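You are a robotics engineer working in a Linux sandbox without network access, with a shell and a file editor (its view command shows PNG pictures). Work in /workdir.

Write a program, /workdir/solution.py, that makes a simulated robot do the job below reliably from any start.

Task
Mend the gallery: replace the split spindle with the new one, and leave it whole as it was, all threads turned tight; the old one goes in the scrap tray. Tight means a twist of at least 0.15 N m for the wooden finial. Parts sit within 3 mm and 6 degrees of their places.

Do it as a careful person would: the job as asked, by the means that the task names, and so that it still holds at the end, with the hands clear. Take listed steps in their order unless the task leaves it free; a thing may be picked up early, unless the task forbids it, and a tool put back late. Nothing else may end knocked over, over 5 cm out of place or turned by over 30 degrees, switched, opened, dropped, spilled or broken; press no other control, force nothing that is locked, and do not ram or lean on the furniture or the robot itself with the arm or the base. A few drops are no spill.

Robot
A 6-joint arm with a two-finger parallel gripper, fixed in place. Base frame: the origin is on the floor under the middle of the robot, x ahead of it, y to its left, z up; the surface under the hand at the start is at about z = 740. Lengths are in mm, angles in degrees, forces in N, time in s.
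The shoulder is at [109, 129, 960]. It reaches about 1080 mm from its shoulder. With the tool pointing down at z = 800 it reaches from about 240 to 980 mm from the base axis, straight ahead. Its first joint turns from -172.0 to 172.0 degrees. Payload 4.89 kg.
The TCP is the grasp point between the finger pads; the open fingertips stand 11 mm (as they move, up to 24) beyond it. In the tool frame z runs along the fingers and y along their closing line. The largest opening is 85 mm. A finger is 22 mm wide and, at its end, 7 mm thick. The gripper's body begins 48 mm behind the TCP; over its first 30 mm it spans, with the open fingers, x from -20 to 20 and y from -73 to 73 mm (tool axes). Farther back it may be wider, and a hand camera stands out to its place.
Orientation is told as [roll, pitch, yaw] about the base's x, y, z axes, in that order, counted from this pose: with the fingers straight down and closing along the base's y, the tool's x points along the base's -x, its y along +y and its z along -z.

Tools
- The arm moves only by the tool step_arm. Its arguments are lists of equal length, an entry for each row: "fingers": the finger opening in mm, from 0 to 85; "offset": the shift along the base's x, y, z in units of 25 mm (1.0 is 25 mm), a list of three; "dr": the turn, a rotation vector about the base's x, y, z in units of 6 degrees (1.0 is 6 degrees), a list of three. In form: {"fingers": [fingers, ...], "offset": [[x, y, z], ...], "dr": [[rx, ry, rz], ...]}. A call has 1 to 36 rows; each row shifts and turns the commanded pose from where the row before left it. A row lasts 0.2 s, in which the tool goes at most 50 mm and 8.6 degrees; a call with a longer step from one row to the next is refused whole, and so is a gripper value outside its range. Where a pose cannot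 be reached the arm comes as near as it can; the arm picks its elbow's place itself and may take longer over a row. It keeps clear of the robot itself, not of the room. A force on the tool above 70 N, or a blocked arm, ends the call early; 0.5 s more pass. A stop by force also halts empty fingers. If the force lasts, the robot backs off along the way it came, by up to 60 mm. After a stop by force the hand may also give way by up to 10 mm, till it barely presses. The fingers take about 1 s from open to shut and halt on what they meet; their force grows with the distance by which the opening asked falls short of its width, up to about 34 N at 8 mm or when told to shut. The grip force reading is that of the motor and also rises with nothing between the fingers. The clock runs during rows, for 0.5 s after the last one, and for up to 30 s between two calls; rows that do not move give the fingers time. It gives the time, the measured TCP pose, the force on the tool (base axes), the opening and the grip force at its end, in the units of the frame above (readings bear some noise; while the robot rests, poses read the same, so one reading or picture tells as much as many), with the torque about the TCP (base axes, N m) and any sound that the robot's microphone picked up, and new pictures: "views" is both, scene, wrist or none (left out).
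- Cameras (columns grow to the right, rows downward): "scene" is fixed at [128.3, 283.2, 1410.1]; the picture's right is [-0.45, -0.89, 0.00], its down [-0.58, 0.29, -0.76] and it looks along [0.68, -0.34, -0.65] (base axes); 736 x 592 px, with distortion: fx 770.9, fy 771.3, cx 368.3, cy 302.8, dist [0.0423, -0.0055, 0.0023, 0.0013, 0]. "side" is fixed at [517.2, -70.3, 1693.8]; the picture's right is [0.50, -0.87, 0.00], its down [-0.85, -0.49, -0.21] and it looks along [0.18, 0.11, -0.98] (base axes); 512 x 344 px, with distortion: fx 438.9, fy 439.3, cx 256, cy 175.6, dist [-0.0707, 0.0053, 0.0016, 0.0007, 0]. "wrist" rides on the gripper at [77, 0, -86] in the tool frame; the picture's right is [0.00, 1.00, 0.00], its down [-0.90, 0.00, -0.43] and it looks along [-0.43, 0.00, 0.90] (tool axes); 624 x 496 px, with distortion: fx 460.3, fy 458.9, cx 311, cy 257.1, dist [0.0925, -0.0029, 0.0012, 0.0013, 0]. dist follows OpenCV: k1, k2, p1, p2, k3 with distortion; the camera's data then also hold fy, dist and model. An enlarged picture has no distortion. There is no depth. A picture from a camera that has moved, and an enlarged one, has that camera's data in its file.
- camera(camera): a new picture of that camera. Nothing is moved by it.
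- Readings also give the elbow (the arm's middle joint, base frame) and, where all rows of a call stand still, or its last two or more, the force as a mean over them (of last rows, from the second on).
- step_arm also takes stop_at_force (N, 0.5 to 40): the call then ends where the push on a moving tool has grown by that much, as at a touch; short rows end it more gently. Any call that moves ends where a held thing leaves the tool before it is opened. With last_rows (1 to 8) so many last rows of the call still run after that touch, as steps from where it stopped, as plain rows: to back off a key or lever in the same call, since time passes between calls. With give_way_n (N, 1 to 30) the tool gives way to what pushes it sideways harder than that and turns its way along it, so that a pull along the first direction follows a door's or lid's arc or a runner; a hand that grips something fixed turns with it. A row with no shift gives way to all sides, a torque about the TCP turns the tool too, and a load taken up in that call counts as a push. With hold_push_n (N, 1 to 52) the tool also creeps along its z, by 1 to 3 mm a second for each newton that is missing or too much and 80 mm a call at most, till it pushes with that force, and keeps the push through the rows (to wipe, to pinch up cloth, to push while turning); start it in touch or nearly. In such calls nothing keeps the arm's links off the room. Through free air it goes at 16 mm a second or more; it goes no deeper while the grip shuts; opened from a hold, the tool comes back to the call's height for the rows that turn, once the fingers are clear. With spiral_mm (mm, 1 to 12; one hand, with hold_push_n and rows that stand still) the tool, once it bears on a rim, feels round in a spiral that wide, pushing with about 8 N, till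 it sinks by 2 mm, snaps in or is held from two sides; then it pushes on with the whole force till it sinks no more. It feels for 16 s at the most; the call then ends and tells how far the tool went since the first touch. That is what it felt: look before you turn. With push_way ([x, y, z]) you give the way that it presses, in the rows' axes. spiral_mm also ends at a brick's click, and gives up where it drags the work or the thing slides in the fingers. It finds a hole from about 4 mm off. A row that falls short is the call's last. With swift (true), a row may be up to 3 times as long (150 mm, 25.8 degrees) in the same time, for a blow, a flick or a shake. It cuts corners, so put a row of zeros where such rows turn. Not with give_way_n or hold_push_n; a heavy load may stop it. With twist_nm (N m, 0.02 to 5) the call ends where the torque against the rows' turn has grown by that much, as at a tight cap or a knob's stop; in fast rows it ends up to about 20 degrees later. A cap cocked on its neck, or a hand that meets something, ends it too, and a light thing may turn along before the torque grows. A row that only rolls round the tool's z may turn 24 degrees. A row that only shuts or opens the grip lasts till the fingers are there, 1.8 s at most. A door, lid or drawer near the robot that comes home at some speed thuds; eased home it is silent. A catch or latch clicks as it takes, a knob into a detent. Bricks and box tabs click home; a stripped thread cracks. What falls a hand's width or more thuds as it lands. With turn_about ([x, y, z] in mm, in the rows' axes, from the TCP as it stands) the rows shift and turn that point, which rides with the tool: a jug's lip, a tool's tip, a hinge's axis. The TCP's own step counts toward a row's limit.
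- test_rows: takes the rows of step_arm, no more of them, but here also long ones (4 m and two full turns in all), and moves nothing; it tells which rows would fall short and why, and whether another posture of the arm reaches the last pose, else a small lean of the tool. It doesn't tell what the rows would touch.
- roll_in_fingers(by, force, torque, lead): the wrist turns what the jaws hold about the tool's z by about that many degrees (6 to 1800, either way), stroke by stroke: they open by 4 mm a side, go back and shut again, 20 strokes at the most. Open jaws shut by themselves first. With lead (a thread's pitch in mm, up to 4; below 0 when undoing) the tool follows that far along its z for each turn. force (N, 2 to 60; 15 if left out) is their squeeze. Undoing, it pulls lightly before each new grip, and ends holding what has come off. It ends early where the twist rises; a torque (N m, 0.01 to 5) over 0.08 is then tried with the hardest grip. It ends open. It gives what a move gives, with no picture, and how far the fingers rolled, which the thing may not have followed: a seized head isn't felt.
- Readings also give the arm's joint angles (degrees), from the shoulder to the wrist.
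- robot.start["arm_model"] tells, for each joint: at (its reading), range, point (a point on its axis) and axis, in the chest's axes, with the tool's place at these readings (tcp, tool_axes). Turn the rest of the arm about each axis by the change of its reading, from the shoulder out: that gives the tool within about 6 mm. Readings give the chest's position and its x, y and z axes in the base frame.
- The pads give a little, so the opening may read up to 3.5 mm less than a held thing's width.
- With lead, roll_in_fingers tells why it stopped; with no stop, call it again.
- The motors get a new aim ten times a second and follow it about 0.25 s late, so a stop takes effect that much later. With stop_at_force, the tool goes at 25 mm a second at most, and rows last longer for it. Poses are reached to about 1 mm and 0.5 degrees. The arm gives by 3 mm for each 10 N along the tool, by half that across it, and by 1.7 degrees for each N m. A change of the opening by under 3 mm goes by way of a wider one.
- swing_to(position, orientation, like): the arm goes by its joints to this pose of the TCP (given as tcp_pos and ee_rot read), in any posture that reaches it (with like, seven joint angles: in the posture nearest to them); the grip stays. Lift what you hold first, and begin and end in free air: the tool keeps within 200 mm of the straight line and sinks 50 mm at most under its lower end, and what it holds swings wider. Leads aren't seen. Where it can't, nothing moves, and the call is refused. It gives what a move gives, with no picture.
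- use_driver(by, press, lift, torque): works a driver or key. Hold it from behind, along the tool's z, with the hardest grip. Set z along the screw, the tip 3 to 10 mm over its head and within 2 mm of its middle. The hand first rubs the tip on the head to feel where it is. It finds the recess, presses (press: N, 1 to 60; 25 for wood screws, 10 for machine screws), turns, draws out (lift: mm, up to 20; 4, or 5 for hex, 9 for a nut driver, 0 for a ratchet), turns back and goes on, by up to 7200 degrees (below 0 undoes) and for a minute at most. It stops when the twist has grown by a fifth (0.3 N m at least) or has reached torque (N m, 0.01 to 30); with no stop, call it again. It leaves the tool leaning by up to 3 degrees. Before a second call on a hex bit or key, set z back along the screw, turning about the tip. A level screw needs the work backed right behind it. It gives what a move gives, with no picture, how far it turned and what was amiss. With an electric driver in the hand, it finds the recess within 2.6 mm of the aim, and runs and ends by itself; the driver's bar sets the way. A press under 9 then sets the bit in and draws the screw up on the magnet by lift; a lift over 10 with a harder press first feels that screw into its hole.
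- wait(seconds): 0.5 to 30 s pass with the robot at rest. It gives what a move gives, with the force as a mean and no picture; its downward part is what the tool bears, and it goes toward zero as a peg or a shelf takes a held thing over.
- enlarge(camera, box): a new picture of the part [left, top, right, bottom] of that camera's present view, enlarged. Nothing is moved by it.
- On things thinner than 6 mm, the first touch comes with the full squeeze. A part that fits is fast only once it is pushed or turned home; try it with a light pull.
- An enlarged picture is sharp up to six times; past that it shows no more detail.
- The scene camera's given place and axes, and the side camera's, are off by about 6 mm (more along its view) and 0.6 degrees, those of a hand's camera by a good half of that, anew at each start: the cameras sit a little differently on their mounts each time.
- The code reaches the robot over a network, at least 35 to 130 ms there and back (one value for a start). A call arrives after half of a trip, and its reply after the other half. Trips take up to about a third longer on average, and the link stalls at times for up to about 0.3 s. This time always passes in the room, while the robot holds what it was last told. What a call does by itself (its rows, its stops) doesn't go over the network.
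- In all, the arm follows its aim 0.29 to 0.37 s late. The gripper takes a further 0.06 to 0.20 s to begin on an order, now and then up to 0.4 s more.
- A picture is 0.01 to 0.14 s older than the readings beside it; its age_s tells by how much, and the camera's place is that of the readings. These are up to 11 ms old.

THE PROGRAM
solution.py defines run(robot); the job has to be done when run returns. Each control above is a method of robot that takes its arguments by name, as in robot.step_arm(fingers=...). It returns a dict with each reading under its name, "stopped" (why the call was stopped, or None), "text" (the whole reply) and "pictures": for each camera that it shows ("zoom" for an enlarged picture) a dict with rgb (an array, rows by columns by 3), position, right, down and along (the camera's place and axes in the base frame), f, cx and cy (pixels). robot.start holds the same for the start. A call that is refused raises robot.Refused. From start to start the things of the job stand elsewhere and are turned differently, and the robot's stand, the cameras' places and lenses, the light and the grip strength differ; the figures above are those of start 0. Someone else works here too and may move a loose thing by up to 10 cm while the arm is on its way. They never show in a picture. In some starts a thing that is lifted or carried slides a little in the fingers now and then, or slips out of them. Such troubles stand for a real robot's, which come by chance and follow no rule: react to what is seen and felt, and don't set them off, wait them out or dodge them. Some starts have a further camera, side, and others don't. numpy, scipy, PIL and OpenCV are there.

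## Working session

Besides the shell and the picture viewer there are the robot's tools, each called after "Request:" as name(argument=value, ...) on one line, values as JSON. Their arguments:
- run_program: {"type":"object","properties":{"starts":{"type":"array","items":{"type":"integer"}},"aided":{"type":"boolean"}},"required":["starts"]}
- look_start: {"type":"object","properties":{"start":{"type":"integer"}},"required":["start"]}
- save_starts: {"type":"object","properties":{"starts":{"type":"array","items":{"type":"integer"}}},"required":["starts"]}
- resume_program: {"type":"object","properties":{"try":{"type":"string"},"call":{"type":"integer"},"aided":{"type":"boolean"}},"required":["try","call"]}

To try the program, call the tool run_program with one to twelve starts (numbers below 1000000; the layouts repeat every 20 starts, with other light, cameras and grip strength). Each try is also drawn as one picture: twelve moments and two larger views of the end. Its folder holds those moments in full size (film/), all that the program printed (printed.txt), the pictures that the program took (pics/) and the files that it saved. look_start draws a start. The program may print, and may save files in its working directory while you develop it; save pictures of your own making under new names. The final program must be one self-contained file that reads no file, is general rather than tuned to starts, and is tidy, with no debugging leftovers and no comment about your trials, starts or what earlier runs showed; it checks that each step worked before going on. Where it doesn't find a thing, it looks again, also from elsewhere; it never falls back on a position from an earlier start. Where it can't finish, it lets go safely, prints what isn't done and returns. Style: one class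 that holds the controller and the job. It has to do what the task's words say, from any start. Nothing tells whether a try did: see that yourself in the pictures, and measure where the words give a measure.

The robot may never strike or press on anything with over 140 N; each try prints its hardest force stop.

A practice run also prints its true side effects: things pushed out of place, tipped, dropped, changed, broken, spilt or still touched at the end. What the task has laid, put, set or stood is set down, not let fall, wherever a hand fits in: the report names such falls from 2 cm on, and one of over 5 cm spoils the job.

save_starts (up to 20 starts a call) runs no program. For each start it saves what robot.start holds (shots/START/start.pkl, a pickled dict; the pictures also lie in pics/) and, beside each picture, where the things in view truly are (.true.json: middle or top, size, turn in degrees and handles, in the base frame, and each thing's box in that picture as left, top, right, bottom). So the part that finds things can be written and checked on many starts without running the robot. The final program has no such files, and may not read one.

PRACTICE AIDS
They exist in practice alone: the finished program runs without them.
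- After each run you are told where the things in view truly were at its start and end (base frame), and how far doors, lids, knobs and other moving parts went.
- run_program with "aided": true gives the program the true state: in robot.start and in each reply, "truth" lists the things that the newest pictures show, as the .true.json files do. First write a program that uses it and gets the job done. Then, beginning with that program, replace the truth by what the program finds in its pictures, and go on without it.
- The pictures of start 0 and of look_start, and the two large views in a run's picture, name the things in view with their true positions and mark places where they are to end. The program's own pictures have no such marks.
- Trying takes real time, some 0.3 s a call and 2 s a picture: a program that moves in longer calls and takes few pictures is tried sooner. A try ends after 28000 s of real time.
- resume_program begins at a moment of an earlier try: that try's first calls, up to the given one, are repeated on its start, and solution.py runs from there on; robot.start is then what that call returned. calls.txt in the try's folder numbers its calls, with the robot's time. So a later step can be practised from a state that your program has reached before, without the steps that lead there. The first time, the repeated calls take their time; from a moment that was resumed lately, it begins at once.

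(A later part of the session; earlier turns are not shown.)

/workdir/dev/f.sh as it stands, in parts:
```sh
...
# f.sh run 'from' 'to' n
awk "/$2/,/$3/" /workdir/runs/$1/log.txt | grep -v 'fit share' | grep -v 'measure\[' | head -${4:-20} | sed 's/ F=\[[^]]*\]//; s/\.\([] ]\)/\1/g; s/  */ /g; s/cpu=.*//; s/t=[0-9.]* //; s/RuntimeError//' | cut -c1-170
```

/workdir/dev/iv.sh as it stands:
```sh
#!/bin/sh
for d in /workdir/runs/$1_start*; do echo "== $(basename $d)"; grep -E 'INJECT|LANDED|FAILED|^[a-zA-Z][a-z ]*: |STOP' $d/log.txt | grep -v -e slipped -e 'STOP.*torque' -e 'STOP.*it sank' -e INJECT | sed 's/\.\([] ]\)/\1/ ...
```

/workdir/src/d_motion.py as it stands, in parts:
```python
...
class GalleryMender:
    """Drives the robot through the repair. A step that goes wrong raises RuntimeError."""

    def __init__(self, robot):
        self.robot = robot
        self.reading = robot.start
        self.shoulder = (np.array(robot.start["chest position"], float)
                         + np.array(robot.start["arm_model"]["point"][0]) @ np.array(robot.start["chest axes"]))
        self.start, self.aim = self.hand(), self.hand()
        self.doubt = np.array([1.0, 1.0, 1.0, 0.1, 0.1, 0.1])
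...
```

Request:
run_program(starts=[220,221,223,226,229,232], aided=true)

```text
start 220: the program ran to its end; ended at 1074 s after 670 calls; force stops 0; side effects: none; picture: runs/020_start220/film.png
truly, at the start (base frame, mm): spindle middle [639.0, 146.0, 803.0], turned -45.0 degrees; spindle middle [491.0, 124.0, 794.0], turned -45.0 degrees; spindle middle [689.0, 95.0, 803.0], turned -45.0 degrees; spindle middle [715.0, 70.0, 803.0], turned -45.0 degrees; spindle middle [740.0, 45.0, 803.0], turned -45.0 degrees; gallery hand rail middle [689.0, 95.0, 848.0], turned -45.0 degrees; wooden finial middle [612.0, 173.0, 875.0], turned -45.0 degrees; wooden finial middle [767.0, 18.0, 875.0], turned -45.0 degrees; split spindle middle [664.0, 121.0, 803.0], turned -45.0 degrees; scrap tray top [810.0, -124.0, 744.0], turned -45.0 degrees; gallery leaflet middle [908.0, 177.0, 873.0], turned -61.0 degrees
truly, at the end (base frame, mm): spindle middle [639.0, 146.0, 803.0], turned -45.0 degrees; spindle middle [491.0, 124.0, 794.0], turned -45.0 degrees; spindle middle [689.0, 95.0, 803.0], turned -45.0 degrees; spindle middle [715.0, 70.0, 803.0], turned -45.0 degrees; spindle middle [740.0, 45.0, 803.0], turned -45.0 degrees; gallery hand rail middle [640.0, 18.0, 747.0], turned 135.0 degrees; wooden finial middle [534.0, 52.0, 760.0], turned -36.0 degrees; wooden finial middle [668.0, -81.0, 760.0], turned 67.0 degrees; split spindle middle [664.0, 121.0, 803.0], turned -43.0 degrees; scrap tray top [810.0, -124.0, 744.0], turned -45.0 degrees; scrap tray middle [810.0, -124.0, 753.0], turned -45.0 degrees; gallery leaflet middle [908.0, 177.0, 873.0], turned -61.0 degrees
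Not done: take out the split spindle; set the new spindle in; put the hand rail back; screw on the left finial; screw on the right finial; have the split spindle in the tray

start 221: the program ran to its end; ended at 1367 s after 805 calls; force stops 0; side effects: ga scrap was pushed out of place; picture: runs/020_start221/film.png
truly, at the start (base frame, mm): spindle middle [198.0, 655.0, 803.0], turned 0.0 degrees; spindle middle [110.0, 535.0, 794.0], turned 0.0 degrees; spindle middle [270.0, 655.0, 803.0], turned 0.0 degrees; spindle middle [306.0, 655.0, 803.0], turned 0.0 degrees; spindle middle [342.0, 655.0, 803.0], turned 0.0 degrees; gallery hand rail middle [270.0, 655.0, 848.0], turned 0.0 degrees; wooden finial middle [160.0, 655.0, 875.0], turned 0.0 degrees; wooden finial middle [380.0, 655.0, 875.0], turned 0.0 degrees; split spindle middle [234.0, 655.0, 803.0], turned 0.0 degrees; scrap tray top [420.0, 569.0, 744.0], turned -86.0 degrees
truly, at the end (base frame, mm): spindle middle [198.0, 655.0, 803.0], turned 0.0 degrees; spindle middle [235.0, 655.0, 803.0], turned 44.0 degrees; spindle middle [270.0, 655.0, 803.0], turned 0.0 degrees; spindle middle [306.0, 655.0, 803.0], turned 0.0 degrees; spindle middle [342.0, 655.0, 803.0], turned 0.0 degrees; gallery hand rail middle [270.0, 655.0, 848.0], turned 0.0 degrees; wooden finial middle [160.0, 655.0, 875.0], turned -125.0 degrees; wooden finial middle [380.0, 655.0, 875.0], turned 42.0 degrees; split spindle middle [498.0, 492.0, 751.0], turned 137.0 degrees; scrap tray top [495.0, 492.0, 744.0], turned 136.0 degrees; scrap tray middle [495.0, 492.0, 753.0], turned 136.0 degrees; gallery leaflet middle [437.0, 867.0, 873.0], turned -14.0 degrees
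The gallery is mended.

start 223: the program ran to its end; ended at 1006 s after 608 calls; force stops 0; side effects: none; picture: runs/020_start223/film.png
truly, at the start (base frame, mm): spindle middle [639.0, 76.0, 803.0], turned -45.0 degrees; spindle middle [491.0, 53.0, 794.0], turned -45.0 degrees; spindle middle [689.0, 25.0, 803.0], turned -45.0 degrees; spindle middle [715.0, -1.0, 803.0], turned -45.0 degrees; spindle middle [740.0, -26.0, 803.0], turned -45.0 degrees; gallery hand rail middle [689.0, 25.0, 848.0], turned -45.0 degrees; wooden finial middle [612.0, 103.0, 875.0], turned -45.0 degrees; wooden finial middle [767.0, -53.0, 875.0], turned -45.0 degrees; split spindle middle [664.0, 50.0, 803.0], turned -45.0 degrees; scrap tray top [827.0, -129.0, 744.0], turned 129.0 degrees; gallery leaflet middle [898.0, 103.0, 873.0], turned -40.0 degrees
truly, at the end (base frame, mm): spindle middle [639.0, 76.0, 803.0], turned -45.0 degrees; spindle middle [491.0, 53.0, 794.0], turned -45.0 degrees; spindle middle [689.0, 25.0, 803.0], turned -45.0 degrees; spindle middle [715.0, -1.0, 803.0], turned -45.0 degrees; spindle middle [740.0, -26.0, 803.0], turned -45.0 degrees; gallery hand rail middle [625.0, -67.0, 747.0], turned -45.0 degrees; wooden finial middle [506.0, -17.0, 760.0], turned 143.0 degrees; wooden finial middle [654.0, -167.0, 760.0], turned 123.0 degrees; split spindle middle [664.0, 50.0, 803.0], turned -38.0 degrees; scrap tray top [827.0, -129.0, 744.0], turned 129.0 degrees; scrap tray middle [827.0, -129.0, 753.0], turned 129.0 degrees; gallery leaflet middle [898.0, 103.0, 873.0], turned -40.0 degrees
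Not done: take out the split spindle; set the new spindle in; put the hand rail back; screw on the left finial; screw on the right finial; have the split spindle in the tray

start 226: the program ran to its end; ended at 1169 s after 710 calls; force stops 0; side effects: none; picture: runs/020_start226/film.png
truly, at the start (base frame, mm): spindle middle [398.0, 705.0, 803.0], turned 0.0 degrees; spindle middle [310.0, 585.0, 794.0], turned 0.0 degrees; spindle middle [470.0, 705.0, 803.0], turned 0.0 degrees; spindle middle [506.0, 705.0, 803.0], turned 0.0 degrees; spindle middle [542.0, 705.0, 803.0], turned 0.0 degrees; gallery hand rail middle [470.0, 705.0, 848.0], turned 0.0 degrees; wooden finial middle [360.0, 705.0, 875.0], turned 0.0 degrees; wooden finial middle [580.0, 705.0, 875.0], turned 0.0 degrees; split spindle middle [434.0, 705.0, 803.0], turned 0.0 degrees; scrap tray top [710.0, 635.0, 744.0], turned 0.0 degrees
truly, at the end (base frame, mm): spindle middle [398.0, 705.0, 803.0], turned 0.0 degrees; spindle middle [434.0, 705.0, 803.0], turned 27.0 degrees; spindle middle [470.0, 705.0, 803.0], turned 0.0 degrees; spindle middle [506.0, 705.0, 803.0], turned 0.0 degrees; spindle middle [542.0, 705.0, 803.0], turned 0.0 degrees; gallery hand rail middle [471.0, 705.0, 848.0], turned 0.0 degrees; wooden finial middle [360.0, 705.0, 875.0], turned 174.0 degrees; wooden finial middle [580.0, 705.0, 875.0], turned -92.0 degrees; split spindle middle [712.0, 614.0, 751.0], turned 0.0 degrees; scrap tray top [710.0, 635.0, 744.0], turned 0.0 degrees; scrap tray middle [710.0, 635.0, 753.0], turned 0.0 degrees
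The gallery is mended.

start 229: the program ran to its end; ended at 1319 s after 775 calls; force stops 0; side effects: none; picture: runs/020_start229/film.png
truly, at the start (base frame, mm): spindle middle [348.0, 605.0, 803.0], turned 0.0 degrees; spindle middle [260.0, 485.0, 794.0], turned 0.0 degrees; spindle middle [420.0, 605.0, 803.0], turned 0.0 degrees; spindle middle [456.0, 605.0, 803.0], turned 0.0 degrees; spindle middle [492.0, 605.0, 803.0], turned 0.0 degrees; gallery hand rail middle [420.0, 605.0, 848.0], turned 0.0 degrees; wooden finial middle [310.0, 605.0, 875.0], turned 0.0 degrees; wooden finial middle [530.0, 605.0, 875.0], turned 0.0 degrees; split spindle middle [384.0, 605.0, 803.0], turned 0.0 degrees; scrap tray top [422.0, 487.0, 744.0], turned 100.0 degrees; scrap tray middle [422.0, 487.0, 753.0], turned 100.0 degrees
truly, at the end (base frame, mm): spindle middle [348.0, 605.0, 803.0], turned 0.0 degrees; spindle middle [384.0, 605.0, 803.0], turned 1.0 degrees; spindle middle [420.0, 605.0, 803.0], turned 0.0 degrees; spindle middle [456.0, 605.0, 803.0], turned 0.0 degrees; spindle middle [492.0, 605.0, 803.0], turned 0.0 degrees; gallery hand rail middle [420.0, 605.0, 848.0], turned 0.0 degrees; wooden finial middle [310.0, 605.0, 875.0], turned 98.0 degrees; wooden finial middle [530.0, 605.0, 875.0], turned 156.0 degrees; split spindle middle [423.0, 475.0, 751.0], turned -83.0 degrees; scrap tray top [423.0, 476.0, 744.0], turned 97.0 degrees; scrap tray middle [423.0, 476.0, 753.0], turned 97.0 degrees
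The gallery is mended.

start 232: the program ran to its end; ended at 1417 s after 833 calls; force stops 0; side effects: ga scrap was pushed out of place; picture: runs/020_start232/film.png
truly, at the start (base frame, mm): spindle middle [505.0, -348.0, 803.0], turned -90.0 degrees; spindle middle [385.0, -260.0, 794.0], turned -90.0 degrees; spindle middle [505.0, -420.0, 803.0], turned -90.0 degrees; spindle middle [505.0, -456.0, 803.0], turned -90.0 degrees; spindle middle [505.0, -492.0, 803.0], turned -90.0 degrees; gallery hand rail middle [505.0, -420.0, 848.0], turned -90.0 degrees; wooden finial middle [505.0, -310.0, 875.0], turned -90.0 degrees; wooden finial middle [505.0, -530.0, 875.0], turned -90.0 degrees; split spindle middle [505.0, -384.0, 803.0], turned -90.0 degrees; scrap tray top [393.0, -477.0, 744.0], turned -14.0 degrees; scrap tray middle [393.0, -477.0, 753.0], turned -14.0 degrees
truly, at the end (base frame, mm): spindle middle [505.0, -348.0, 803.0], turned -89.0 degrees; spindle middle [385.0, -260.0, 794.0], turned -90.0 degrees; spindle middle [505.0, -420.0, 803.0], turned -90.0 degrees; spindle middle [505.0, -456.0, 803.0], turned -90.0 degrees; spindle middle [505.0, -492.0, 803.0], turned -90.0 degrees; gallery hand rail middle [334.0, -430.0, 747.0], turned -90.0 degrees; wooden finial middle [374.0, -341.0, 760.0], turned 6.0 degrees; wooden finial middle [375.0, -640.0, 760.0], turned -75.0 degrees; split spindle middle [505.0, -384.0, 803.0], turned -45.0 degrees; scrap tray top [420.0, -525.0, 744.0], turned 0.0 degrees; scrap tray middle [420.0, -525.0, 753.0], turned 0.0 degrees; gallery leaflet middle [726.0, -543.0, 873.0], turned -94.0 degrees
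Not done: take out the split spindle; set the new spindle in; put the hand rail back; screw on the left finial; screw on the right finial; have the split spindle in the tray
```

```bash
cd /workdir; sh dev/iv.sh 020 200 | sed -E "s/, '\[[-0-9 ]*\] tilt0 yaw[-0-9]*'\]/]/"
```

```text
== 020_start220
LANDED left finial calls 88-98 truth ['[-109 -54 13] tilt123 yaw-172'] found loose mid [-110 -54 13] t122
LANDED right finial calls 220-230 truth ['[ -79 -141 20] tilt0 yaw9'] found loose mid [109 -87 20] t0
LANDED hand rail calls 265-275 truth ['[ 6 -85 7] tilt180 yaw-6'] found loose mid [ 6 -86 8] t180
LANDED split spindle calls 345-352 truth ['[-36 0 63] tilt0 yaw2'] found loose mid [-36 -0 63] t0
lay the split spindle in the tray: the split spindle has been moved
LANDED split spindle calls 358-365 truth ['[-36 0 63] tilt0 yaw2'] found loose mid [-36 -0 63] t0
LANDED split spindle calls 371-378 truth ['[-36 0 63] tilt0 yaw2'] found loose mid [-36 -0 63] t0
LANDED split spindle calls 384-391 truth ['[-36 0 63] tilt0 yaw2'] found loose mid [-36 -0 63] t0
STEP lay the split spindle in the tray FAILED
take out the split spindle: the split spindle is still in its place
LANDED split spindle calls 399-406 truth ['[-36 0 63] tilt0 yaw2'] found loose mid [-36 -1 63] t0
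LANDED split spindle calls 412-419 truth ['[-36 0 63] tilt0 yaw2'] found loose mid [-36 -0 63] t0
LANDED split spindle calls 425-432 truth ['[-36 0 63] tilt0 yaw2'] found loose mid [-36 -0 63] t0
LANDED split spindle calls 438-445 truth ['[-36 0 63] tilt0 yaw2'] found loose mid [-36 0 62] t0
LANDED split spindle calls 451-458 truth ['[-36 0 63] tilt0 yaw2'] found loose mid [-36 -0 63] t0
LANDED split spindle calls 466-473 truth ['[-36 0 63] tilt0 yaw2'] found loose mid [-36 -0 63] t0
LANDED split spindle calls 479-486 truth ['[-36 0 63] tilt0 yaw2'] found loose mid [-36 -0 62] t0
LANDED split spindle calls 492-499 truth ['[-36 0 63] tilt0 yaw2'] found loose mid [-36 -0 62] t0
LANDED split spindle calls 505-512 truth ['[-36 0 63] tilt0 yaw2'] found loose mid [-36 -0 63] t0
LANDED split spindle calls 518-525 truth ['[-36 0 63] tilt0 yaw2'] found loose mid [-36 -0 63] t0
LANDED split spindle calls 533-540 truth ['[-36 0 63] tilt0 yaw2'] found loose mid [-36 -0 63] t0
LANDED split spindle calls 546-553 truth ['[-36 0 63] tilt0 yaw2'] found loose mid [-36 -0 63] t0
LANDED split spindle calls 559-566 truth ['[-36 0 63] tilt0 yaw2'] found loose mid [-36 -1 63] t0
LANDED split spindle calls 572-579 truth ['[-36 0 63] tilt0 yaw2'] found loose mid [-36 -0 63] t0
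LANDED split spindle calls 585-592 truth ['[-36 0 63] tilt0 yaw2'] found loose mid [-36 -1 63] t0
LANDED split spindle calls 600-607 truth ['[-36 0 63] tilt0 yaw2'] found loose mid [-36 -0 63] t0
LANDED split spindle calls 613-620 truth ['[-36 0 63] tilt0 yaw2'] found loose mid [-36 -0 63] t0
LANDED split spindle calls 626-633 truth ['[-36 0 63] tilt0 yaw2'] found loose mid [-36 0 62] t0
LANDED split spindle calls 639-646 truth ['[-36 0 63] tilt0 yaw2'] found loose mid [-36 -0 62] t0
LANDED split spindle calls 652-659 truth ['[-36 0 63] tilt0 yaw2'] found loose mid [-36 -0 63] t0
STEP take out the split spindle FAILED
Not done: take out the split spindle; set the new spindle in; put the hand rail back; screw on the left finial; screw on the right finial; have the split spindle in the tray
== 020_start221
LANDED left finial calls 90-97 truth ['[-209 -51 11] tilt90 yaw152'] found loose mid [-209 -51 11] t88
LANDED right finial calls 200-207 truth ['[-101 -160 19] tilt0 yaw120', '[ 97 -84 16] tilt121 yaw179'] found loose mid [ 97 -83 15] t122
LANDED right finial calls 271-281 truth ['[-101 -160 19] tilt0 yaw120', '[ 224 -130 15] tilt90 yaw-78'] found loose mid [ 223 -130 15] t89
LANDED hand rail calls 373-380 truth ['[ -0 0 107] tilt0 yaw0'] found loose mid [ 0 1 108] t0
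LANDED split spindle calls 410-420 truth ['[-48 -50 6] tilt91 yaw-92'] found loose mid [-49 -50 6] t91
LANDED new spindle calls 511-521 truth ['[-128 -67 20] tilt98 yaw-29', '[166 213 132] tilt0 yaw-14'] found loose mid [-128 -66 20] t99
LANDED hand rail calls 590-600 truth ['[243 -59 22] tilt8 yaw-28'] found loose mid [243 -59 22] t8
LANDED left finial calls 643-653 truth ['[-101 -162 19] tilt0 yaw121'] found loose mid [-101 -162 21] t0
LANDED right finial calls 727-737 truth ['[-110 -0 134] tilt0 yaw-125'] found loose mid [ 108 -139 20] t0
== 020_start223
LANDED left finial calls 90-100 truth ['[-107 -76 19] tilt0 yaw82'] found loose mid [-106 -76 21] t0
LANDED right finial calls 175-185 truth ['[-100 -159 19] tilt0 yaw-172'] found loose mid [110 -62 21] t0
LANDED hand rail calls 243-253 truth ['[ 2 -85 6] tilt0 yaw1'] found loose mid [ 2 -85 8] t0
LANDED split spindle calls 283-290 truth ['[-36 -0 62] tilt0 yaw7'] found loose mid [-36 0 62] t0
lay the split spindle in the tray: the split spindle has been moved
LANDED split spindle calls 296-303 truth ['[-36 -0 62] tilt0 yaw7'] found loose mid [-36 0 63] t0
LANDED split spindle calls 309-316 truth ['[-36 -0 62] tilt0 yaw7'] found loose mid [-36 1 62] t0
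LANDED split spindle calls 322-329 truth ['[-36 -0 62] tilt0 yaw7'] found loose mid [-36 -0 63] t0
STEP lay the split spindle in the tray FAILED
take out the split spindle: the split spindle is still in its place
LANDED split spindle calls 337-344 truth ['[-36 -0 62] tilt0 yaw7'] found loose mid [-36 -0 63] t0
LANDED split spindle calls 350-357 truth ['[-36 -0 62] tilt0 yaw7'] found loose mid [-36 -0 63] t0
LANDED split spindle calls 363-370 truth ['[-36 -0 62] tilt0 yaw7'] found loose mid [-36 0 63] t0
LANDED split spindle calls 376-383 truth ['[-36 -0 62] tilt0 yaw7'] found loose mid [-36 0 62] t0
LANDED split spindle calls 389-396 truth ['[-36 -0 62] tilt0 yaw7'] found loose mid [-36 -0 63] t0
LANDED split spindle calls 404-411 truth ['[-36 -0 62] tilt0 yaw7'] found loose mid [-36 0 62] t0
LANDED split spindle calls 417-424 truth ['[-36 -0 62] tilt0 yaw7'] found loose mid [-36 0 61] t0
LANDED split spindle calls 430-437 truth ['[-36 -0 62] tilt0 yaw7'] found loose mid [-36 0 63] t0
LANDED split spindle calls 443-450 truth ['[-36 -0 62] tilt0 yaw7'] found loose mid [-36 0 62] t0
LANDED split spindle calls 456-463 truth ['[-36 -0 62] tilt0 yaw7'] found loose mid [-36 0 62] t0
LANDED split spindle calls 471-478 truth ['[-36 -0 62] tilt0 yaw7'] found loose mid [-36 0 62] t0
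LANDED split spindle calls 484-491 truth ['[-36 -0 62] tilt0 yaw7'] found loose mid [-36 0 63] t0
LANDED split spindle calls 497-504 truth ['[-36 -0 62] tilt0 yaw7'] found loose mid [-36 0 62] t0
LANDED split spindle calls 510-517 truth ['[-36 -0 62] tilt0 yaw7'] found loose mid [-36 0 62] t0
LANDED split spindle calls 523-530 truth ['[-36 -0 62] tilt0 yaw7'] found loose mid [-36 0 63] t0
LANDED split spindle calls 538-545 truth ['[-36 -0 62] tilt0 yaw7'] found loose mid [-36 0 62] t0
LANDED split spindle calls 551-558 truth ['[-36 -0 62] tilt0 yaw7'] found loose mid [-36 0 62] t0
LANDED split spindle calls 564-571 truth ['[-36 -0 62] tilt0 yaw7'] found loose mid [-36 0 62] t0
LANDED split spindle calls 577-584 truth ['[-36 -0 62] tilt0 yaw7'] found loose mid [-36 -0 62] t0
LANDED split spindle calls 590-597 truth ['[-36 -0 62] tilt0 yaw7'] found loose mid [-36 0 62] t0
STEP take out the split spindle FAILED
Not done: take out the split spindle; set the new spindle in; put the hand rail back; screw on the left finial; screw on the right finial; have the split spindle in the tray
== 020_start226
LANDED left finial calls 89-96 truth ['[-133 -46 18] tilt59 yaw167'] found loose mid [-133 -45 21] t82
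LANDED right finial calls 218-225 truth ['[ -80 -139 19] tilt0 yaw-180'] found loose mid [110 1 142] t0
LANDED hand rail calls 256-263 truth ['[ -0 0 107] tilt0 yaw0'] found loose mid [ -1 0 108] t0
LANDED split spindle calls 292-299 truth ['[-40 99 6] tilt91 yaw114'] found loose mid [-39 100 6] t92
lay the split spindle in the tray: a move fell short: stopped in row 5: the force on the tool changed by as much as was asked; the commanded pose now lies on the row's line, as far along as the tool g
LANDED new spindle calls 373-383 truth ['[-159 -120 53] tilt0 yaw1'] found loose mid [-160 -120 54] t0
LANDED hand rail calls 427-437 truth ['[ 17 -91 6] tilt0 yaw-1'] found loose mid [ 17 -91 7] t0
LANDED left finial calls 480-490 truth ['[ -81 -139 19] tilt0 yaw-179'] found loose mid [ -82 -139 21] t0
 STOP step_arm stopped in row 10: the held thing left the tool; the commanded pose is now the measured one
LANDED left finial calls 503-513 truth ['[ -64 -135 12] tilt124 yaw-160'] found loose mid [ -64 -135 13] t124
LANDED right finial calls 633-643 truth ['[-110 0 134] tilt0 yaw174'] found loose mid [ 110 -139 21] t0
== 020_start229
LANDED left finial calls 87-97 truth ['[-93 -84 12] tilt90 yaw174'] found loose mid [-93 -83 13] t90
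LANDED right finial calls 223-230 truth ['[ 121 -131 20] tilt0 yaw-45', '[159 -81 12] tilt90 yaw-155'] found loose mid [159 -81 12] t89
LANDED hand rail calls 313-323 truth ['[ 27 -64 34] tilt2 yaw-17'] found loose mid [ 26 -63 33] t0
LANDED hand rail calls 341-351 truth ['[221 -82 7] tilt0 yaw0'] found loose mid [221 -82 7] t0
LANDED split spindle calls 382-392 truth ['[ 3 -62 26] tilt72 yaw-28'] found loose mid [ 3 -61 26] t72
LANDED new spindle calls 440-450 truth ['[-160 -120 54] tilt0 yaw1'] found loose mid [-160 -120 54] t0
LANDED hand rail calls 495-505 truth ['[152 -31 24] tilt126 yaw11'] found loose mid [152 -31 24] t124
LANDED left finial calls 614-624 truth ['[ 114 -125 20] tilt0 yaw-43'] found loose mid [ 114 -125 21] t0
LANDED right finial calls 698-708 truth ['[-110 0 135] tilt0 yaw98'] found loose mid [ 121 -169 21] t0
== 020_start232
LANDED left finial calls 87-97 truth ['[-91 -75 20] tilt0 yaw95'] found loose mid [-91 -74 20] t0
LANDED right finial calls 174-184 truth ['[ -79 -131 20] tilt0 yaw96', '[ 36 -130 16] tilt90 yaw119'] found loose mid [ 36 -130 17] t88
take off the right finial: a move fell short: stopped in row 5: the force on the tool changed by as much as was asked; the commanded pose now lies on the row's line, as far along as the tool got
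take off the right finial: a move fell short: stopped in row 6: the force on the tool changed by as much as was asked; the commanded pose now lies on the row's line, as far along as the tool got
take off the right finial: a move fell short: stopped in row 3: the force on the tool changed by as much as was asked; the commanded pose now lies on the row's line, as far along as the tool got
LANDED hand rail calls 472-479 truth ['[ 1 1 108] tilt0 yaw-0'] found loose mid [ 0 1 107] t0
LANDED split spindle calls 508-515 truth ['[-36 0 63] tilt0 yaw45'] found loose mid [-37 1 62] t0
lay the split spindle in the tray: the split spindle has been moved
LANDED split spindle calls 521-528 truth ['[-36 0 63] tilt0 yaw45'] found loose mid [-36 1 62] t0
LANDED split spindle calls 534-541 truth ['[-36 0 63] tilt0 yaw45'] found loose mid [-36 0 62] t0
LANDED split spindle calls 547-554 truth ['[-36 0 63] tilt0 yaw45'] found loose mid [-37 1 62] t0
STEP lay the split spindle in the tray FAILED
take out the split spindle: the split spindle is still in its place
LANDED split spindle calls 562-569 truth ['[-36 0 63] tilt0 yaw45'] found loose mid [-37 1 61] t0
LANDED split spindle calls 575-582 truth ['[-36 0 63] tilt0 yaw45'] found loose mid [-36 0 63] t0
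LANDED split spindle calls 588-595 truth ['[-36 0 63] tilt0 yaw45'] found loose mid [-37 1 61] t0
LANDED split spindle calls 601-608 truth ['[-36 0 63] tilt0 yaw45'] found loose mid [-36 1 62] t0
LANDED split spindle calls 614-621 truth ['[-36 0 63] tilt0 yaw45'] found loose mid [-36 -0 63] t0
LANDED split spindle calls 629-636 truth ['[-36 0 63] tilt0 yaw45'] found loose mid [-36 1 62] t0
LANDED split spindle calls 642-649 truth ['[-36 0 63] tilt0 yaw45'] found loose mid [-36 1 62] t0
LANDED split spindle calls 655-662 truth ['[-36 0 63] tilt0 yaw45'] found loose mid [-36 1 61] t0
LANDED split spindle calls 668-675 truth ['[-36 0 63] tilt0 yaw45'] found loose mid [-36 1 63] t0
LANDED split spindle calls 681-688 truth ['[-36 0 63] tilt0 yaw45'] found loose mid [-36 1 62] t0
LANDED split spindle calls 696-703 truth ['[-36 0 63] tilt0 yaw45'] found loose mid [-36 1 62] t0
LANDED split spindle calls 709-716 truth ['[-36 0 63] tilt0 yaw45'] found loose mid [-37 1 62] t0
LANDED split spindle calls 722-729 truth ['[-36 0 63] tilt0 yaw45'] found loose mid [-37 0 62] t0
LANDED split spindle calls 735-742 truth ['[-36 0 63] tilt0 yaw45'] found loose mid [-37 0 62] t0
LANDED split spindle calls 748-755 truth ['[-36 0 63] tilt0 yaw45'] found loose mid [-36 1 62] t0
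LANDED split spindle calls 763-770 truth ['[-36 0 63] tilt0 yaw45'] found loose mid [-37 0 62] t0
LANDED split spindle calls 776-783 truth ['[-36 0 63] tilt0 yaw45'] found loose mid [-37 1 62] t0
LANDED split spindle calls 789-796 truth ['[-36 0 63] tilt0 yaw45'] found loose mid [-36 -0 63] t0
LANDED split spindle calls 802-809 truth ['[-36 0 63] tilt0 yaw45'] found loose mid [-36 0 62] t0
LANDED split spindle calls 815-822 truth ['[-36 0 63] tilt0 yaw45'] found loose mid [-36 0 63] t0
STEP take out the split spindle FAILED
Not done: take out the split spindle; set the new spindle in; put the hand rail back; screw on the left finial; screw on the right finial; have the split spindle in the tray
```

```bash
cd /workdir && for s in 221 232; do echo == $s; grep -E 'find_tray|INJECT|draw_out|make_room|!pick|  *pick|^pick' runs/020_start$s/log.txt | sed 's/ F=\[[^]]*\]//; s/\.\([] ]\)/\1/g; s/  */ /g; s/cpu=.*//; s/t=[0-9.]* //; s/RuntimeError//; s/find_tray.*call=\([0-9]*\).*r=/tray \1/; s/, .., ..\]/]/' | cut -c1-130 | sed -n 5,22p; done
```

```text
== 221
pick['left finial'] call=105 hand=[-210.9 -57.9 51.3] y-117.3 t42.8 o=23.0 r= pose=[-198.3 -33.5 35.4] y-115.4 t87.8 held 
pick['left finial'] call=129 hand=[ -98.6 -160.1 53.5] y104.9 t0.1 o=23.5 r= pose=[ -98.8 -159.3 24.7] y104.9 t0.1 held 
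tray 140 [150 -87 0] y97.6 t0.0 
INJECT take off the right finial at part [ 91.1 -21.5 144 ] y-170.3 t0.1
tray 200 [178.5 -83 0 ] y94.6 t0.0 
 draw_out['right finial'] call=213 hand=[ 90.8 -87.1 105 ] y-150.2 t0.0 o=0.0 r= 
make_room['right finial'] call=213 hand=[ 90.8 -87.1 105 ] y-150.2 t0.0 o=0.0 r= 
 draw_out['right finial'] call=226 hand=[ 91.5 -86.5 103.9] y-150.2 t0.2 o=0.0 r= 
make_room['right finial'] call=226 hand=[ 91.5 -86.5 103.9] y-150.2 t0.2 o=0.0 r= 
 draw_out['right finial'] call=239 hand=[ 85 -87.5 81.9] y-165.2 t0.1 o=0.1 r= 
make_room['right finial'] call=239 hand=[ 85 -87.5 81.9] y-165.2 t0.1 o=0.1 r= 
pick['right finial'] call=254 hand=[ 67 -102 55] y97.6 t0.7 o=25.3 r= pose=[ 69.5 -121.2 40.1] y-108.9 t90.6 held 
tray 271 [ 224 -157 0] y134.1 t0.0 
 draw_out['right finial'] call=287 hand=[ 221.2 -133.2 89.7] y-74.9 t12.2 o=0.0 r= 
make_room['right finial'] call=287 hand=[ 221.2 -133.2 89.7] y-74.9 t12.2 o=0.0 r= 
pick['right finial'] call=302 hand=[ 226.9 -148.9 58.4] y-173.1 t29.0 o=24.0 r= pose=[ 246.6 -139.1 40.4] y103.0 t90.2 held 
pick['right finial'] call=326 hand=[ 96.9 -139.3 51.5] y-178.3 t51.8 o=23.8 r= pose=[ 130 -138.6 37.8] y-174.2 t86.8 held 
pick['right finial'] call=349 hand=[ 97.8 -139.8 54.8] y89.8 t0.1 o=23.5 r= pose=[ 97.8 -139.4 25.3] y89.8 t0.1 held 
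== 232
pick['left finial'] call=105 hand=[-91 -74.1 53.2] y89.9 t0.1 o=23.4 r= pose=[-91 -74.8 25.1] y89.9 t0.1 held 
tray 116 [ 55.5 -113 0 ] y-102.6 t0.0 
INJECT take off the right finial at part [129 -40.3 143.6] y163.3 t0.1
tray 174 [ 54.5 -114.5 0 ] y-104.1 t0.0 
 draw_out['right finial'] call=190 hand=[ 32.6 -130.5 90.1] y29.8 t0.1 o=0.0 r= 
make_room['right finial'] call=190 hand=[ 32.6 -130.5 90.1] y29.8 t0.1 o=0.0 r= 
 draw_out['right finial'] call=203 hand=[ 33.5 -133.2 89.4] y29.9 t0.3 o=0.1 r= 
make_room['right finial'] call=203 hand=[ 33.5 -133.2 89.4] y29.9 t0.3 o=0.1 r= 
 draw_out['right finial'] call=216 hand=[ 32.2 -140.6 89.8] y45.1 t0.1 o=0.3 r= 
make_room['right finial'] call=216 hand=[ 32.2 -140.6 89.8] y45.1 t0.1 o=0.3 r= 
 draw_out['right finial'] call=229 hand=[ 32.4 -140.5 89.3] y45.2 t0.1 o=0.0 r= 
make_room['right finial'] call=229 hand=[ 32.4 -140.5 89.3] y45.2 t0.1 o=0.0 r= 
!pick['right finial'] call=242 hand=[ 46 -117.8 41.9] y28.2 t15.5 o=36.6 ("a move fell short: stopped in row 5: the force on the t
tray 247 [ 67 -107 0] y-103.1 t0.0 
 draw_out['right finial'] call=260 hand=[ 42.8 -129.9 89.5] y44.8 t0.2 o=0.0 r= 
make_room['right finial'] call=260 hand=[ 42.8 -129.9 89.5] y44.8 t0.2 o=0.0 r= 
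 draw_out['right finial'] call=273 hand=[ 47.9 -120 89.9] y15.3 t0.1 o=0.0 r= 
make_room['right finial'] call=273 hand=[ 47.9 -120 89.9] y15.3 t0.1 o=0.0 r= 
```

```bash
cd /workdir; ls; wc -l src/*.py; cat build.sh; cat src/a_geometry.py src/b_model.py
```

```text
__pycache__
build.sh
dev
final.py
m.png
m_scene_0.png
m_scene_12.png
m_scene_18.png
m_scene_6.png
m_wrist_0.png
m_wrist_12.png
m_wrist_18.png
m_wrist_6.png
ov.py
pics
runs
shots
solution.py
src
start0
   93 src/a_geometry.py
  219 src/b_model.py
  317 src/c_vision.py
  216 src/d_motion.py
  595 src/e_job.py
 1440 total
#!/bin/sh
cd /workdir
cat src/[a-z]_*.py > final.py
if [ "$1" = debug ]; then cat final.py dev/debug.py $2 > solution.py; else cp final.py solution.py; fi
python -m py_compile solution.py && python -m pyflakes final.py 2>/dev/null; wc -l final.py
"""Mend the desk gallery: swap its split spindle for the spare one.

Lengths are in mm, angles in degrees. A pose is a 4 x 4 matrix in the base
frame. The gallery's frame has x along its rails, y away from the robot and
its origin on the table. A shape is a list of convex point sets.
"""
from itertools import chain, product
from operator import itemgetter
from types import SimpleNamespace

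import cv2
import numpy as np
from scipy.optimize import least_squares
from scipy.spatial.transform import Rotation

inv = np.linalg.inv
norm = np.linalg.norm
first, second = itemgetter(0), itemgetter(1)
UP = np.array([0.0, 0.0, 1.0])
STILL = np.zeros(3)


# ---------------------------------------------------------------- geometry

def pose(at=STILL, yaw=0.0, pitch=0.0, roll=0.0):
    result = np.eye(4)
    result[:3, :3] = Rotation.from_euler("xyz", [roll, pitch, yaw], degrees=True).as_matrix()
    result[:3, 3] = at
    return result


def nudge(six):
    """The pose of a shift and a rotation vector."""
    result = np.eye(4)
    result[:3, :3] = Rotation.from_rotvec(six[3:], degrees=True).as_matrix()
    result[:3, 3] = six[:3]
    return result


def turn_between(start, end):
    """The rotation vector, in base axes, from one pose to another."""
    return Rotation.from_matrix(end[:3, :3] @ start[:3, :3].T).as_rotvec(degrees=True)


def apply(frame, points):
    return np.asarray(points, float) @ frame[:3, :3].T + frame[:3, 3]


def shifted(frame, by):
    return pose(by) @ frame


def bearing(vector):
    return float(np.degrees(np.arctan2(vector[1], vector[0])))


def wrap(angle, period=360.0):
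    return (angle + period / 2) % period - period / 2


def lattice(xs, ys, zs):
    return np.stack(np.meshgrid(xs, ys, zs, indexing="ij"), -1).reshape(-1, 3).astype(float)


def block(xs, ys, zs):
    return [lattice(xs, ys, zs)]


def lathe(profile):
    """A turned shape from (height, radius) pairs."""
    angles = np.linspace(0, 2 * np.pi, 24, endpoint=False)
    rings = [np.column_stack([r * np.cos(angles), r * np.sin(angles), np.full(24, h)])
             for h, r in profile]
    return [np.vstack(pair) for pair in zip(rings, rings[1:])]


def placed(shape, frame):
    return [apply(frame, piece) for piece in shape]


def middle(shape):
    points = np.vstack(shape)
    return (points.min(0) + points.max(0)) / 2


def tilt_of(frame):
    return float(np.degrees(np.arccos(np.clip(frame[2, 2], -1, 1))))


def corners_of(shape):
    points = np.vstack(shape)
    return lattice(*zip(points.min(0), points.max(0)))


# --------------------------------------------------------------- the parts

TABLE_Z = 740.0
POSTS = (-110.0, 110.0)
SLOTS = (-72.0, -36.0, 0.0, 36.0, 72.0)
SLOT_Z, RAIL_Z, FINIAL_Z, STUD_TOP = 17.0, 101.0, 115.0, 123.0
TENON = 13.0
THREAD_PITCH, THREAD_TURNS = 1.0, 6.2
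TIGHT = 0.25
PLAY, MOST_LEAN = 13.0, 61.0
WAY_IN = (0, 20, 45, 80, 120, 160)
TRAY_SIZE = (45.0, 70.0, 26.0)
TRAY_FLOOR = 4.0

SPINDLE_PROFILE = [(0, 2), (2, 3.5), (13, 3.5), (13, 6.6), (18, 6.6), (22.5, 4.4), (34.1, 7.3),
                   (61.2, 3.5), (64.1, 6.2), (84, 6.2), (84, 3.4), (88, 3.4), (92, 1.5)]
FINIAL_PROFILE = [(0, 10.8), (4.9, 10.6), (8.8, 7), (14.1, 11.7), (25.3, 11.7), (32.6, 3.9),
                  (36.7, 4.5), (41.3, 0.9)]
POST_PROFILE = [(30, 10.6), (38.7, 10.4), (42.7, 6.6), (56.6, 10.1), (84.7, 6.1), (92.1, 10.1), (101, 10.1)]
SPINDLE = lathe(SPINDLE_PROFILE)
FINIAL = lathe(FINIAL_PROFILE)
RAIL = block((-129.4, 129.4), (-12.6, 12.6), (0.5, 13.5))
FRAME = block((-129.6, 129.6), (-16.8, 16.8), (9.6, 30.3)) + [
    piece for x in POSTS for piece in placed(lathe(POST_PROFILE), pose((x, 0, 0)))]
GALLERY = (FRAME + placed(RAIL, pose((0, 0, RAIL_Z)))
           + [piece for x in POSTS for piece in placed(FINIAL, pose((x, 0, FINIAL_Z)))]
           + [piece for x in SLOTS for piece in placed(SPINDLE, pose((x, 0, SLOT_Z)))])


# width: what the fingers read on it; falls: the pitch and roll in which it may come to rest;
# rests: those in which it is set down, the most useful first.
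FINIAL_KIND = dict(shape=FINIAL, width=23.5, falls=((0, 0), (90, 0), (121, 0), (180, 0)), rests=((0, 0), (90, 0)))
SPINDLE_KIND = dict(shape=SPINDLE, width=13.0, falls=((0, 0), (90, 0)), rests=((90, 0), (55, 0)))
RAIL_KIND = dict(shape=RAIL, width=26.0, falls=((0, 0), (0, 90)),
                 rests=((0, 0), (90, 0), (-90, 0), (0, 180), (0, 90), (0, -90)))


def new_part(name, kind, home, dark=False):
    """A part's record. Its state is "placed" (at home), "held", "loose" or "lost"."""
    points = np.vstack(kind["shape"])
    return SimpleNamespace(**kind, name=name, home=home, pose=home, state="placed", dark=dark,
                           middle=middle(kind["shape"]), filling=solid(*zip(points.min(0), points.max(0)), 13))


def resting(part, heading, pitch, roll):
    """A pose in which a part touches the table, its middle over the origin."""
    frame = pose(STILL, heading, pitch, roll) @ pose(-part.middle)
    return shifted(frame, (TABLE_Z - apply(frame, np.vstack(part.shape))[:, 2].min()) * UP)


def postures(part, heading):
    """The ways in which a part can rest on the table, with its long side along a heading."""
    return [resting(part, heading + turn, pitch, roll) for pitch, roll in part.falls
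            for turn in ((0, 180) if pitch % 180 else (0,))]


def fingertip(opening):
    """How far the fingertips stand beyond the TCP."""
    return 24.0 - 13.0 * (max(opening - 8.0, 0.0) / 77.0) ** 2


def finger_shape(opening):
    """What the fingers hide from the wrist camera, in the hand's frame (z up the fingers)."""
    tip, gap = -fingertip(opening), opening / 2
    return [piece for side in (-1, 1) for piece in
            block((-11, 11), (side * gap, side * (gap + 8)), (tip, tip + 40))
            + block((-15, 15), (side * (gap + 3), side * (gap + 24)), (tip + 10, 50))
            + block((-20, 20), (side * (gap + 3), side * 80), (tip + 42, 55))]


def side_grip(width, height, beyond, pitch, turn=0, axis=np.eye(4)):
    """A grip on a long part: the hand leans against its axis, and the pads end beyond that."""
    corner = (11 * np.sign(pitch + 90), 0, 0)
    hand = pose((beyond, 0, height), pitch=pitch) @ pose(UP * fingertip(width) - corner, turn)
    return SimpleNamespace(width=width, hand=axis @ hand)


def rail_grips(frame):
    """From above if it lies right way up; else leaning, so that it can be turned over by way of its end."""
    def group(rolls, leans, alongs):
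        return [(frame, side_grip(14 if roll % 180 else 26, along, 6.3, lean - 90,
                                  axis=pose((0, 0, 7), turn, 0, roll) @ pose(pitch=90)))
                for roll in rolls for lean in leans for along in alongs for turn in (0, 180)]

    others, alongs = (180, 90, -90), (-35, 0, -60, 35, 60, -90, 90)
    return [group([0], [0], alongs[:5]), group([0], [45], [0]), group([0], (0, 15, -15, 30, -30), alongs),
            group(others, [45], [0]), group(others, (0, 20, -20), alongs)]


def turned_grips(part, frame):
    """Along its axis if it stands; else leaning, so that it can be stood up; else anyhow."""
    finial, upright = part.shape is FINIAL, tilt_of(frame) < 12
    height, beyond = (20, 9.7) if finial else (74, 5)
    spins = sorted(range(-165, 181, 15), key=abs)
    if upright:
        frames = [pose(frame[:3, 3], bearing(part.home[:, 0]) + 90 + spin) for spin in spins]
        groups = [[SimpleNamespace(width=part.width, hand=pose((0, 0, 29 if finial else 87)))],
                  [side_grip(part.width, height, 11, -45)]]
    else:
        frames = [pose(frame[:3, 3], bearing(frame[:, 2]), tilt_of(frame)) @ pose(yaw=spin) for spin in spins]
        groups = [[side_grip(part.width, height, beyond, pitch) for pitch in (-35, -45)],
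                  [side_grip(part.width, height, beyond, -90, turn) for turn in (0, 180)]]
    yield from ([(spun, grip) for spun in (frames if upright else frames[:1]) for grip in group]
                for group in (groups[::-1] if part.dark else groups))
    others = [side_grip(part.width, at, min(beyond, 7), pitch, turn)
              for pitch, turn in ((-90, 0), (-90, 180), (-65, 0), (-115, 180), (-40, 0), (-140, 180))
              for at in ((height,) if finial else (height, 32, 15))]
    others += [side_grip(41, 20.5, 5, -90, turn) for turn in (90, -90) if finial]
    yield [(spun, grip) for spun in frames for grip in others]


def grips(part, frame):
    """Groups of ways to take a part at a pose, the most useful first: that pose, spun to suit, and a grip."""
    for group in rail_grips(frame) if part.shape is RAIL else turned_grips(part, frame):
        ways = [(spun, grip) for spun, grip in group if tilt_of(spun @ grip.hand) < MOST_LEAN]
        if ways:
            yield ways


def backed(hand, by):
    """The hand drawn back, as nearly upward as the line of its fingers lets it."""
    way = UP - hand[:3, 1] * hand[2, 1]
    return shifted(hand, by * way / norm(way))


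# ----------------------------------------------------------------- the arm

# The hand's frame is the pose that the readings give: z up the fingers, y along their closing line.
WRIST = 242.0
SIDE_STEP, WRIST_LINK, ARM_REACH = 134.0, 100.0, 805.0
ROLL_LIMIT, STROKE = 171.0, 334.0

# Poses of the hand in the gallery's frame from which the wrist camera is calibrated.
SURVEY = [pose((0, -120, 335), 90), pose((40, 0, 270), 0), pose((70, -100, 190), 90, -40),
          pose((-70, -100, 190), 90, -40), pose((-40, 0, 270), 180)]
# Offsets of the hand for the views in which a loose part is measured.
TRIPOD = [(0, 45, 0), (0, -45, 0), (-70, 0, 0)]


def arm_axes(shoulder, point, up):
    """For a hand at a point: the axis of the shoulder's and elbow's joints, and the wrist link's."""
    out = point + WRIST * up - shoulder
    pan = np.arctan2(out[1], out[0]) - np.arcsin(min(SIDE_STEP / norm(out[:2]), 1.0))
    across = np.array([-np.sin(pan), np.cos(pan), 0.0])
    link = np.cross(across, up)
    return across, link / norm(link)


def roll_of(shoulder, hand):
    """The angle of the last joint at a pose of the hand."""
    link = arm_axes(shoulder, hand[:3, 3], hand[:3, 2])[1]
    return bearing(link @ hand[:3, :2])


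def hand_at(shoulder, point, up, roll):
    """The hand's pose for a place, a direction of the fingers and an angle of the last joint."""
    up = up / norm(up)
    link = arm_axes(shoulder, point, up)[1]
    hand = pose(point)
    hand[:3, :3] = np.column_stack([link, np.cross(up, link), up])
    return hand @ pose(yaw=-roll)


def stretch(shoulder, hand):
    """The distance that the upper arm and the forearm have to span."""
    across, link = arm_axes(shoulder, hand[:3, 3], hand[:3, 2])
    out = apply(hand, (0, 0, WRIST)) - WRIST_LINK * link - shoulder
    return norm(out - across * (out @ across))


def in_reach(shoulder, hand):
    across = arm_axes(shoulder, hand[:3, 3], hand[:3, 2])[0]
    return (abs(across @ hand[:3, 2]) < 0.9 and 200 < stretch(shoulder, hand) < ARM_REACH
            and abs(roll_of(shoulder, hand)) <= ROLL_LIMIT)


def drawn_in(shoulder, hand):
    """A pose of the hand, brought toward the shoulder if the arm can't stretch so far."""
    inward = (shoulder - hand[:3, 3]) * (1, 1, 0)
    return shifted(hand, 1.2 * max(stretch(shoulder, hand) - ARM_REACH - 5, 0) * inward / norm(inward))


def solid(xs, ys, zs, step):
    return lattice(*(np.linspace(low, high, int(np.ceil(abs(high - low) / step)) + 1)
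                     for low, high in (xs, ys, zs)))


def hand_points(shoulder, hand, opening):
    """Points that fill the fingers, the gripper, its camera and the wrist."""
    tip, gap = -fingertip(opening), opening / 2
    wide = min(gap + 42, 73)
    points = [solid((-20, 20), (-wide, wide), (48, 78), 15),
              solid((-38, 38), (-45, 45), (78, 140), 20),
              solid((-42, 42), (-42, 42), (140, WRIST + 50), 28),
              solid((-102, -52), (-25, 25), (76, 125), 17)]
    for side in (-1, 1):
        points += [solid((-10, 10), (side * gap, side * (gap + 7)), (tip + 1, tip + 12), 10),
                   solid((-12, 12), (side * gap, side * (gap + 15)), (tip + 13, tip + 38), 12),
                   solid((-17, 17), (side * gap, side * (gap + 28)), (tip + 42, 48), 14)]
    across, link = arm_axes(shoulder, hand[:3, 3], hand[:3, 2])
    axes = np.array([link, across, np.cross(link, across)])
    wrist = solid((-WRIST_LINK - 50, 0), (-170, 55), (-50, 50), 34) @ axes + apply(hand, (0, 0, WRIST))
    return np.vstack([apply(hand, np.vstack(points)), wrist])


def bounds(shape, frame):
    """An obstacle: the box around a shape."""
    points = np.vstack(shape)
    return SimpleNamespace(into=inv(frame), low=points.min(0), high=points.max(0))


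def distance(points, boxes):
    gaps = [999.0]
    for box in boxes:
        local = apply(box.into, points)
        gaps.append(norm(local - np.clip(local, box.low, box.high), axis=1).min())
    return min(gaps)
```

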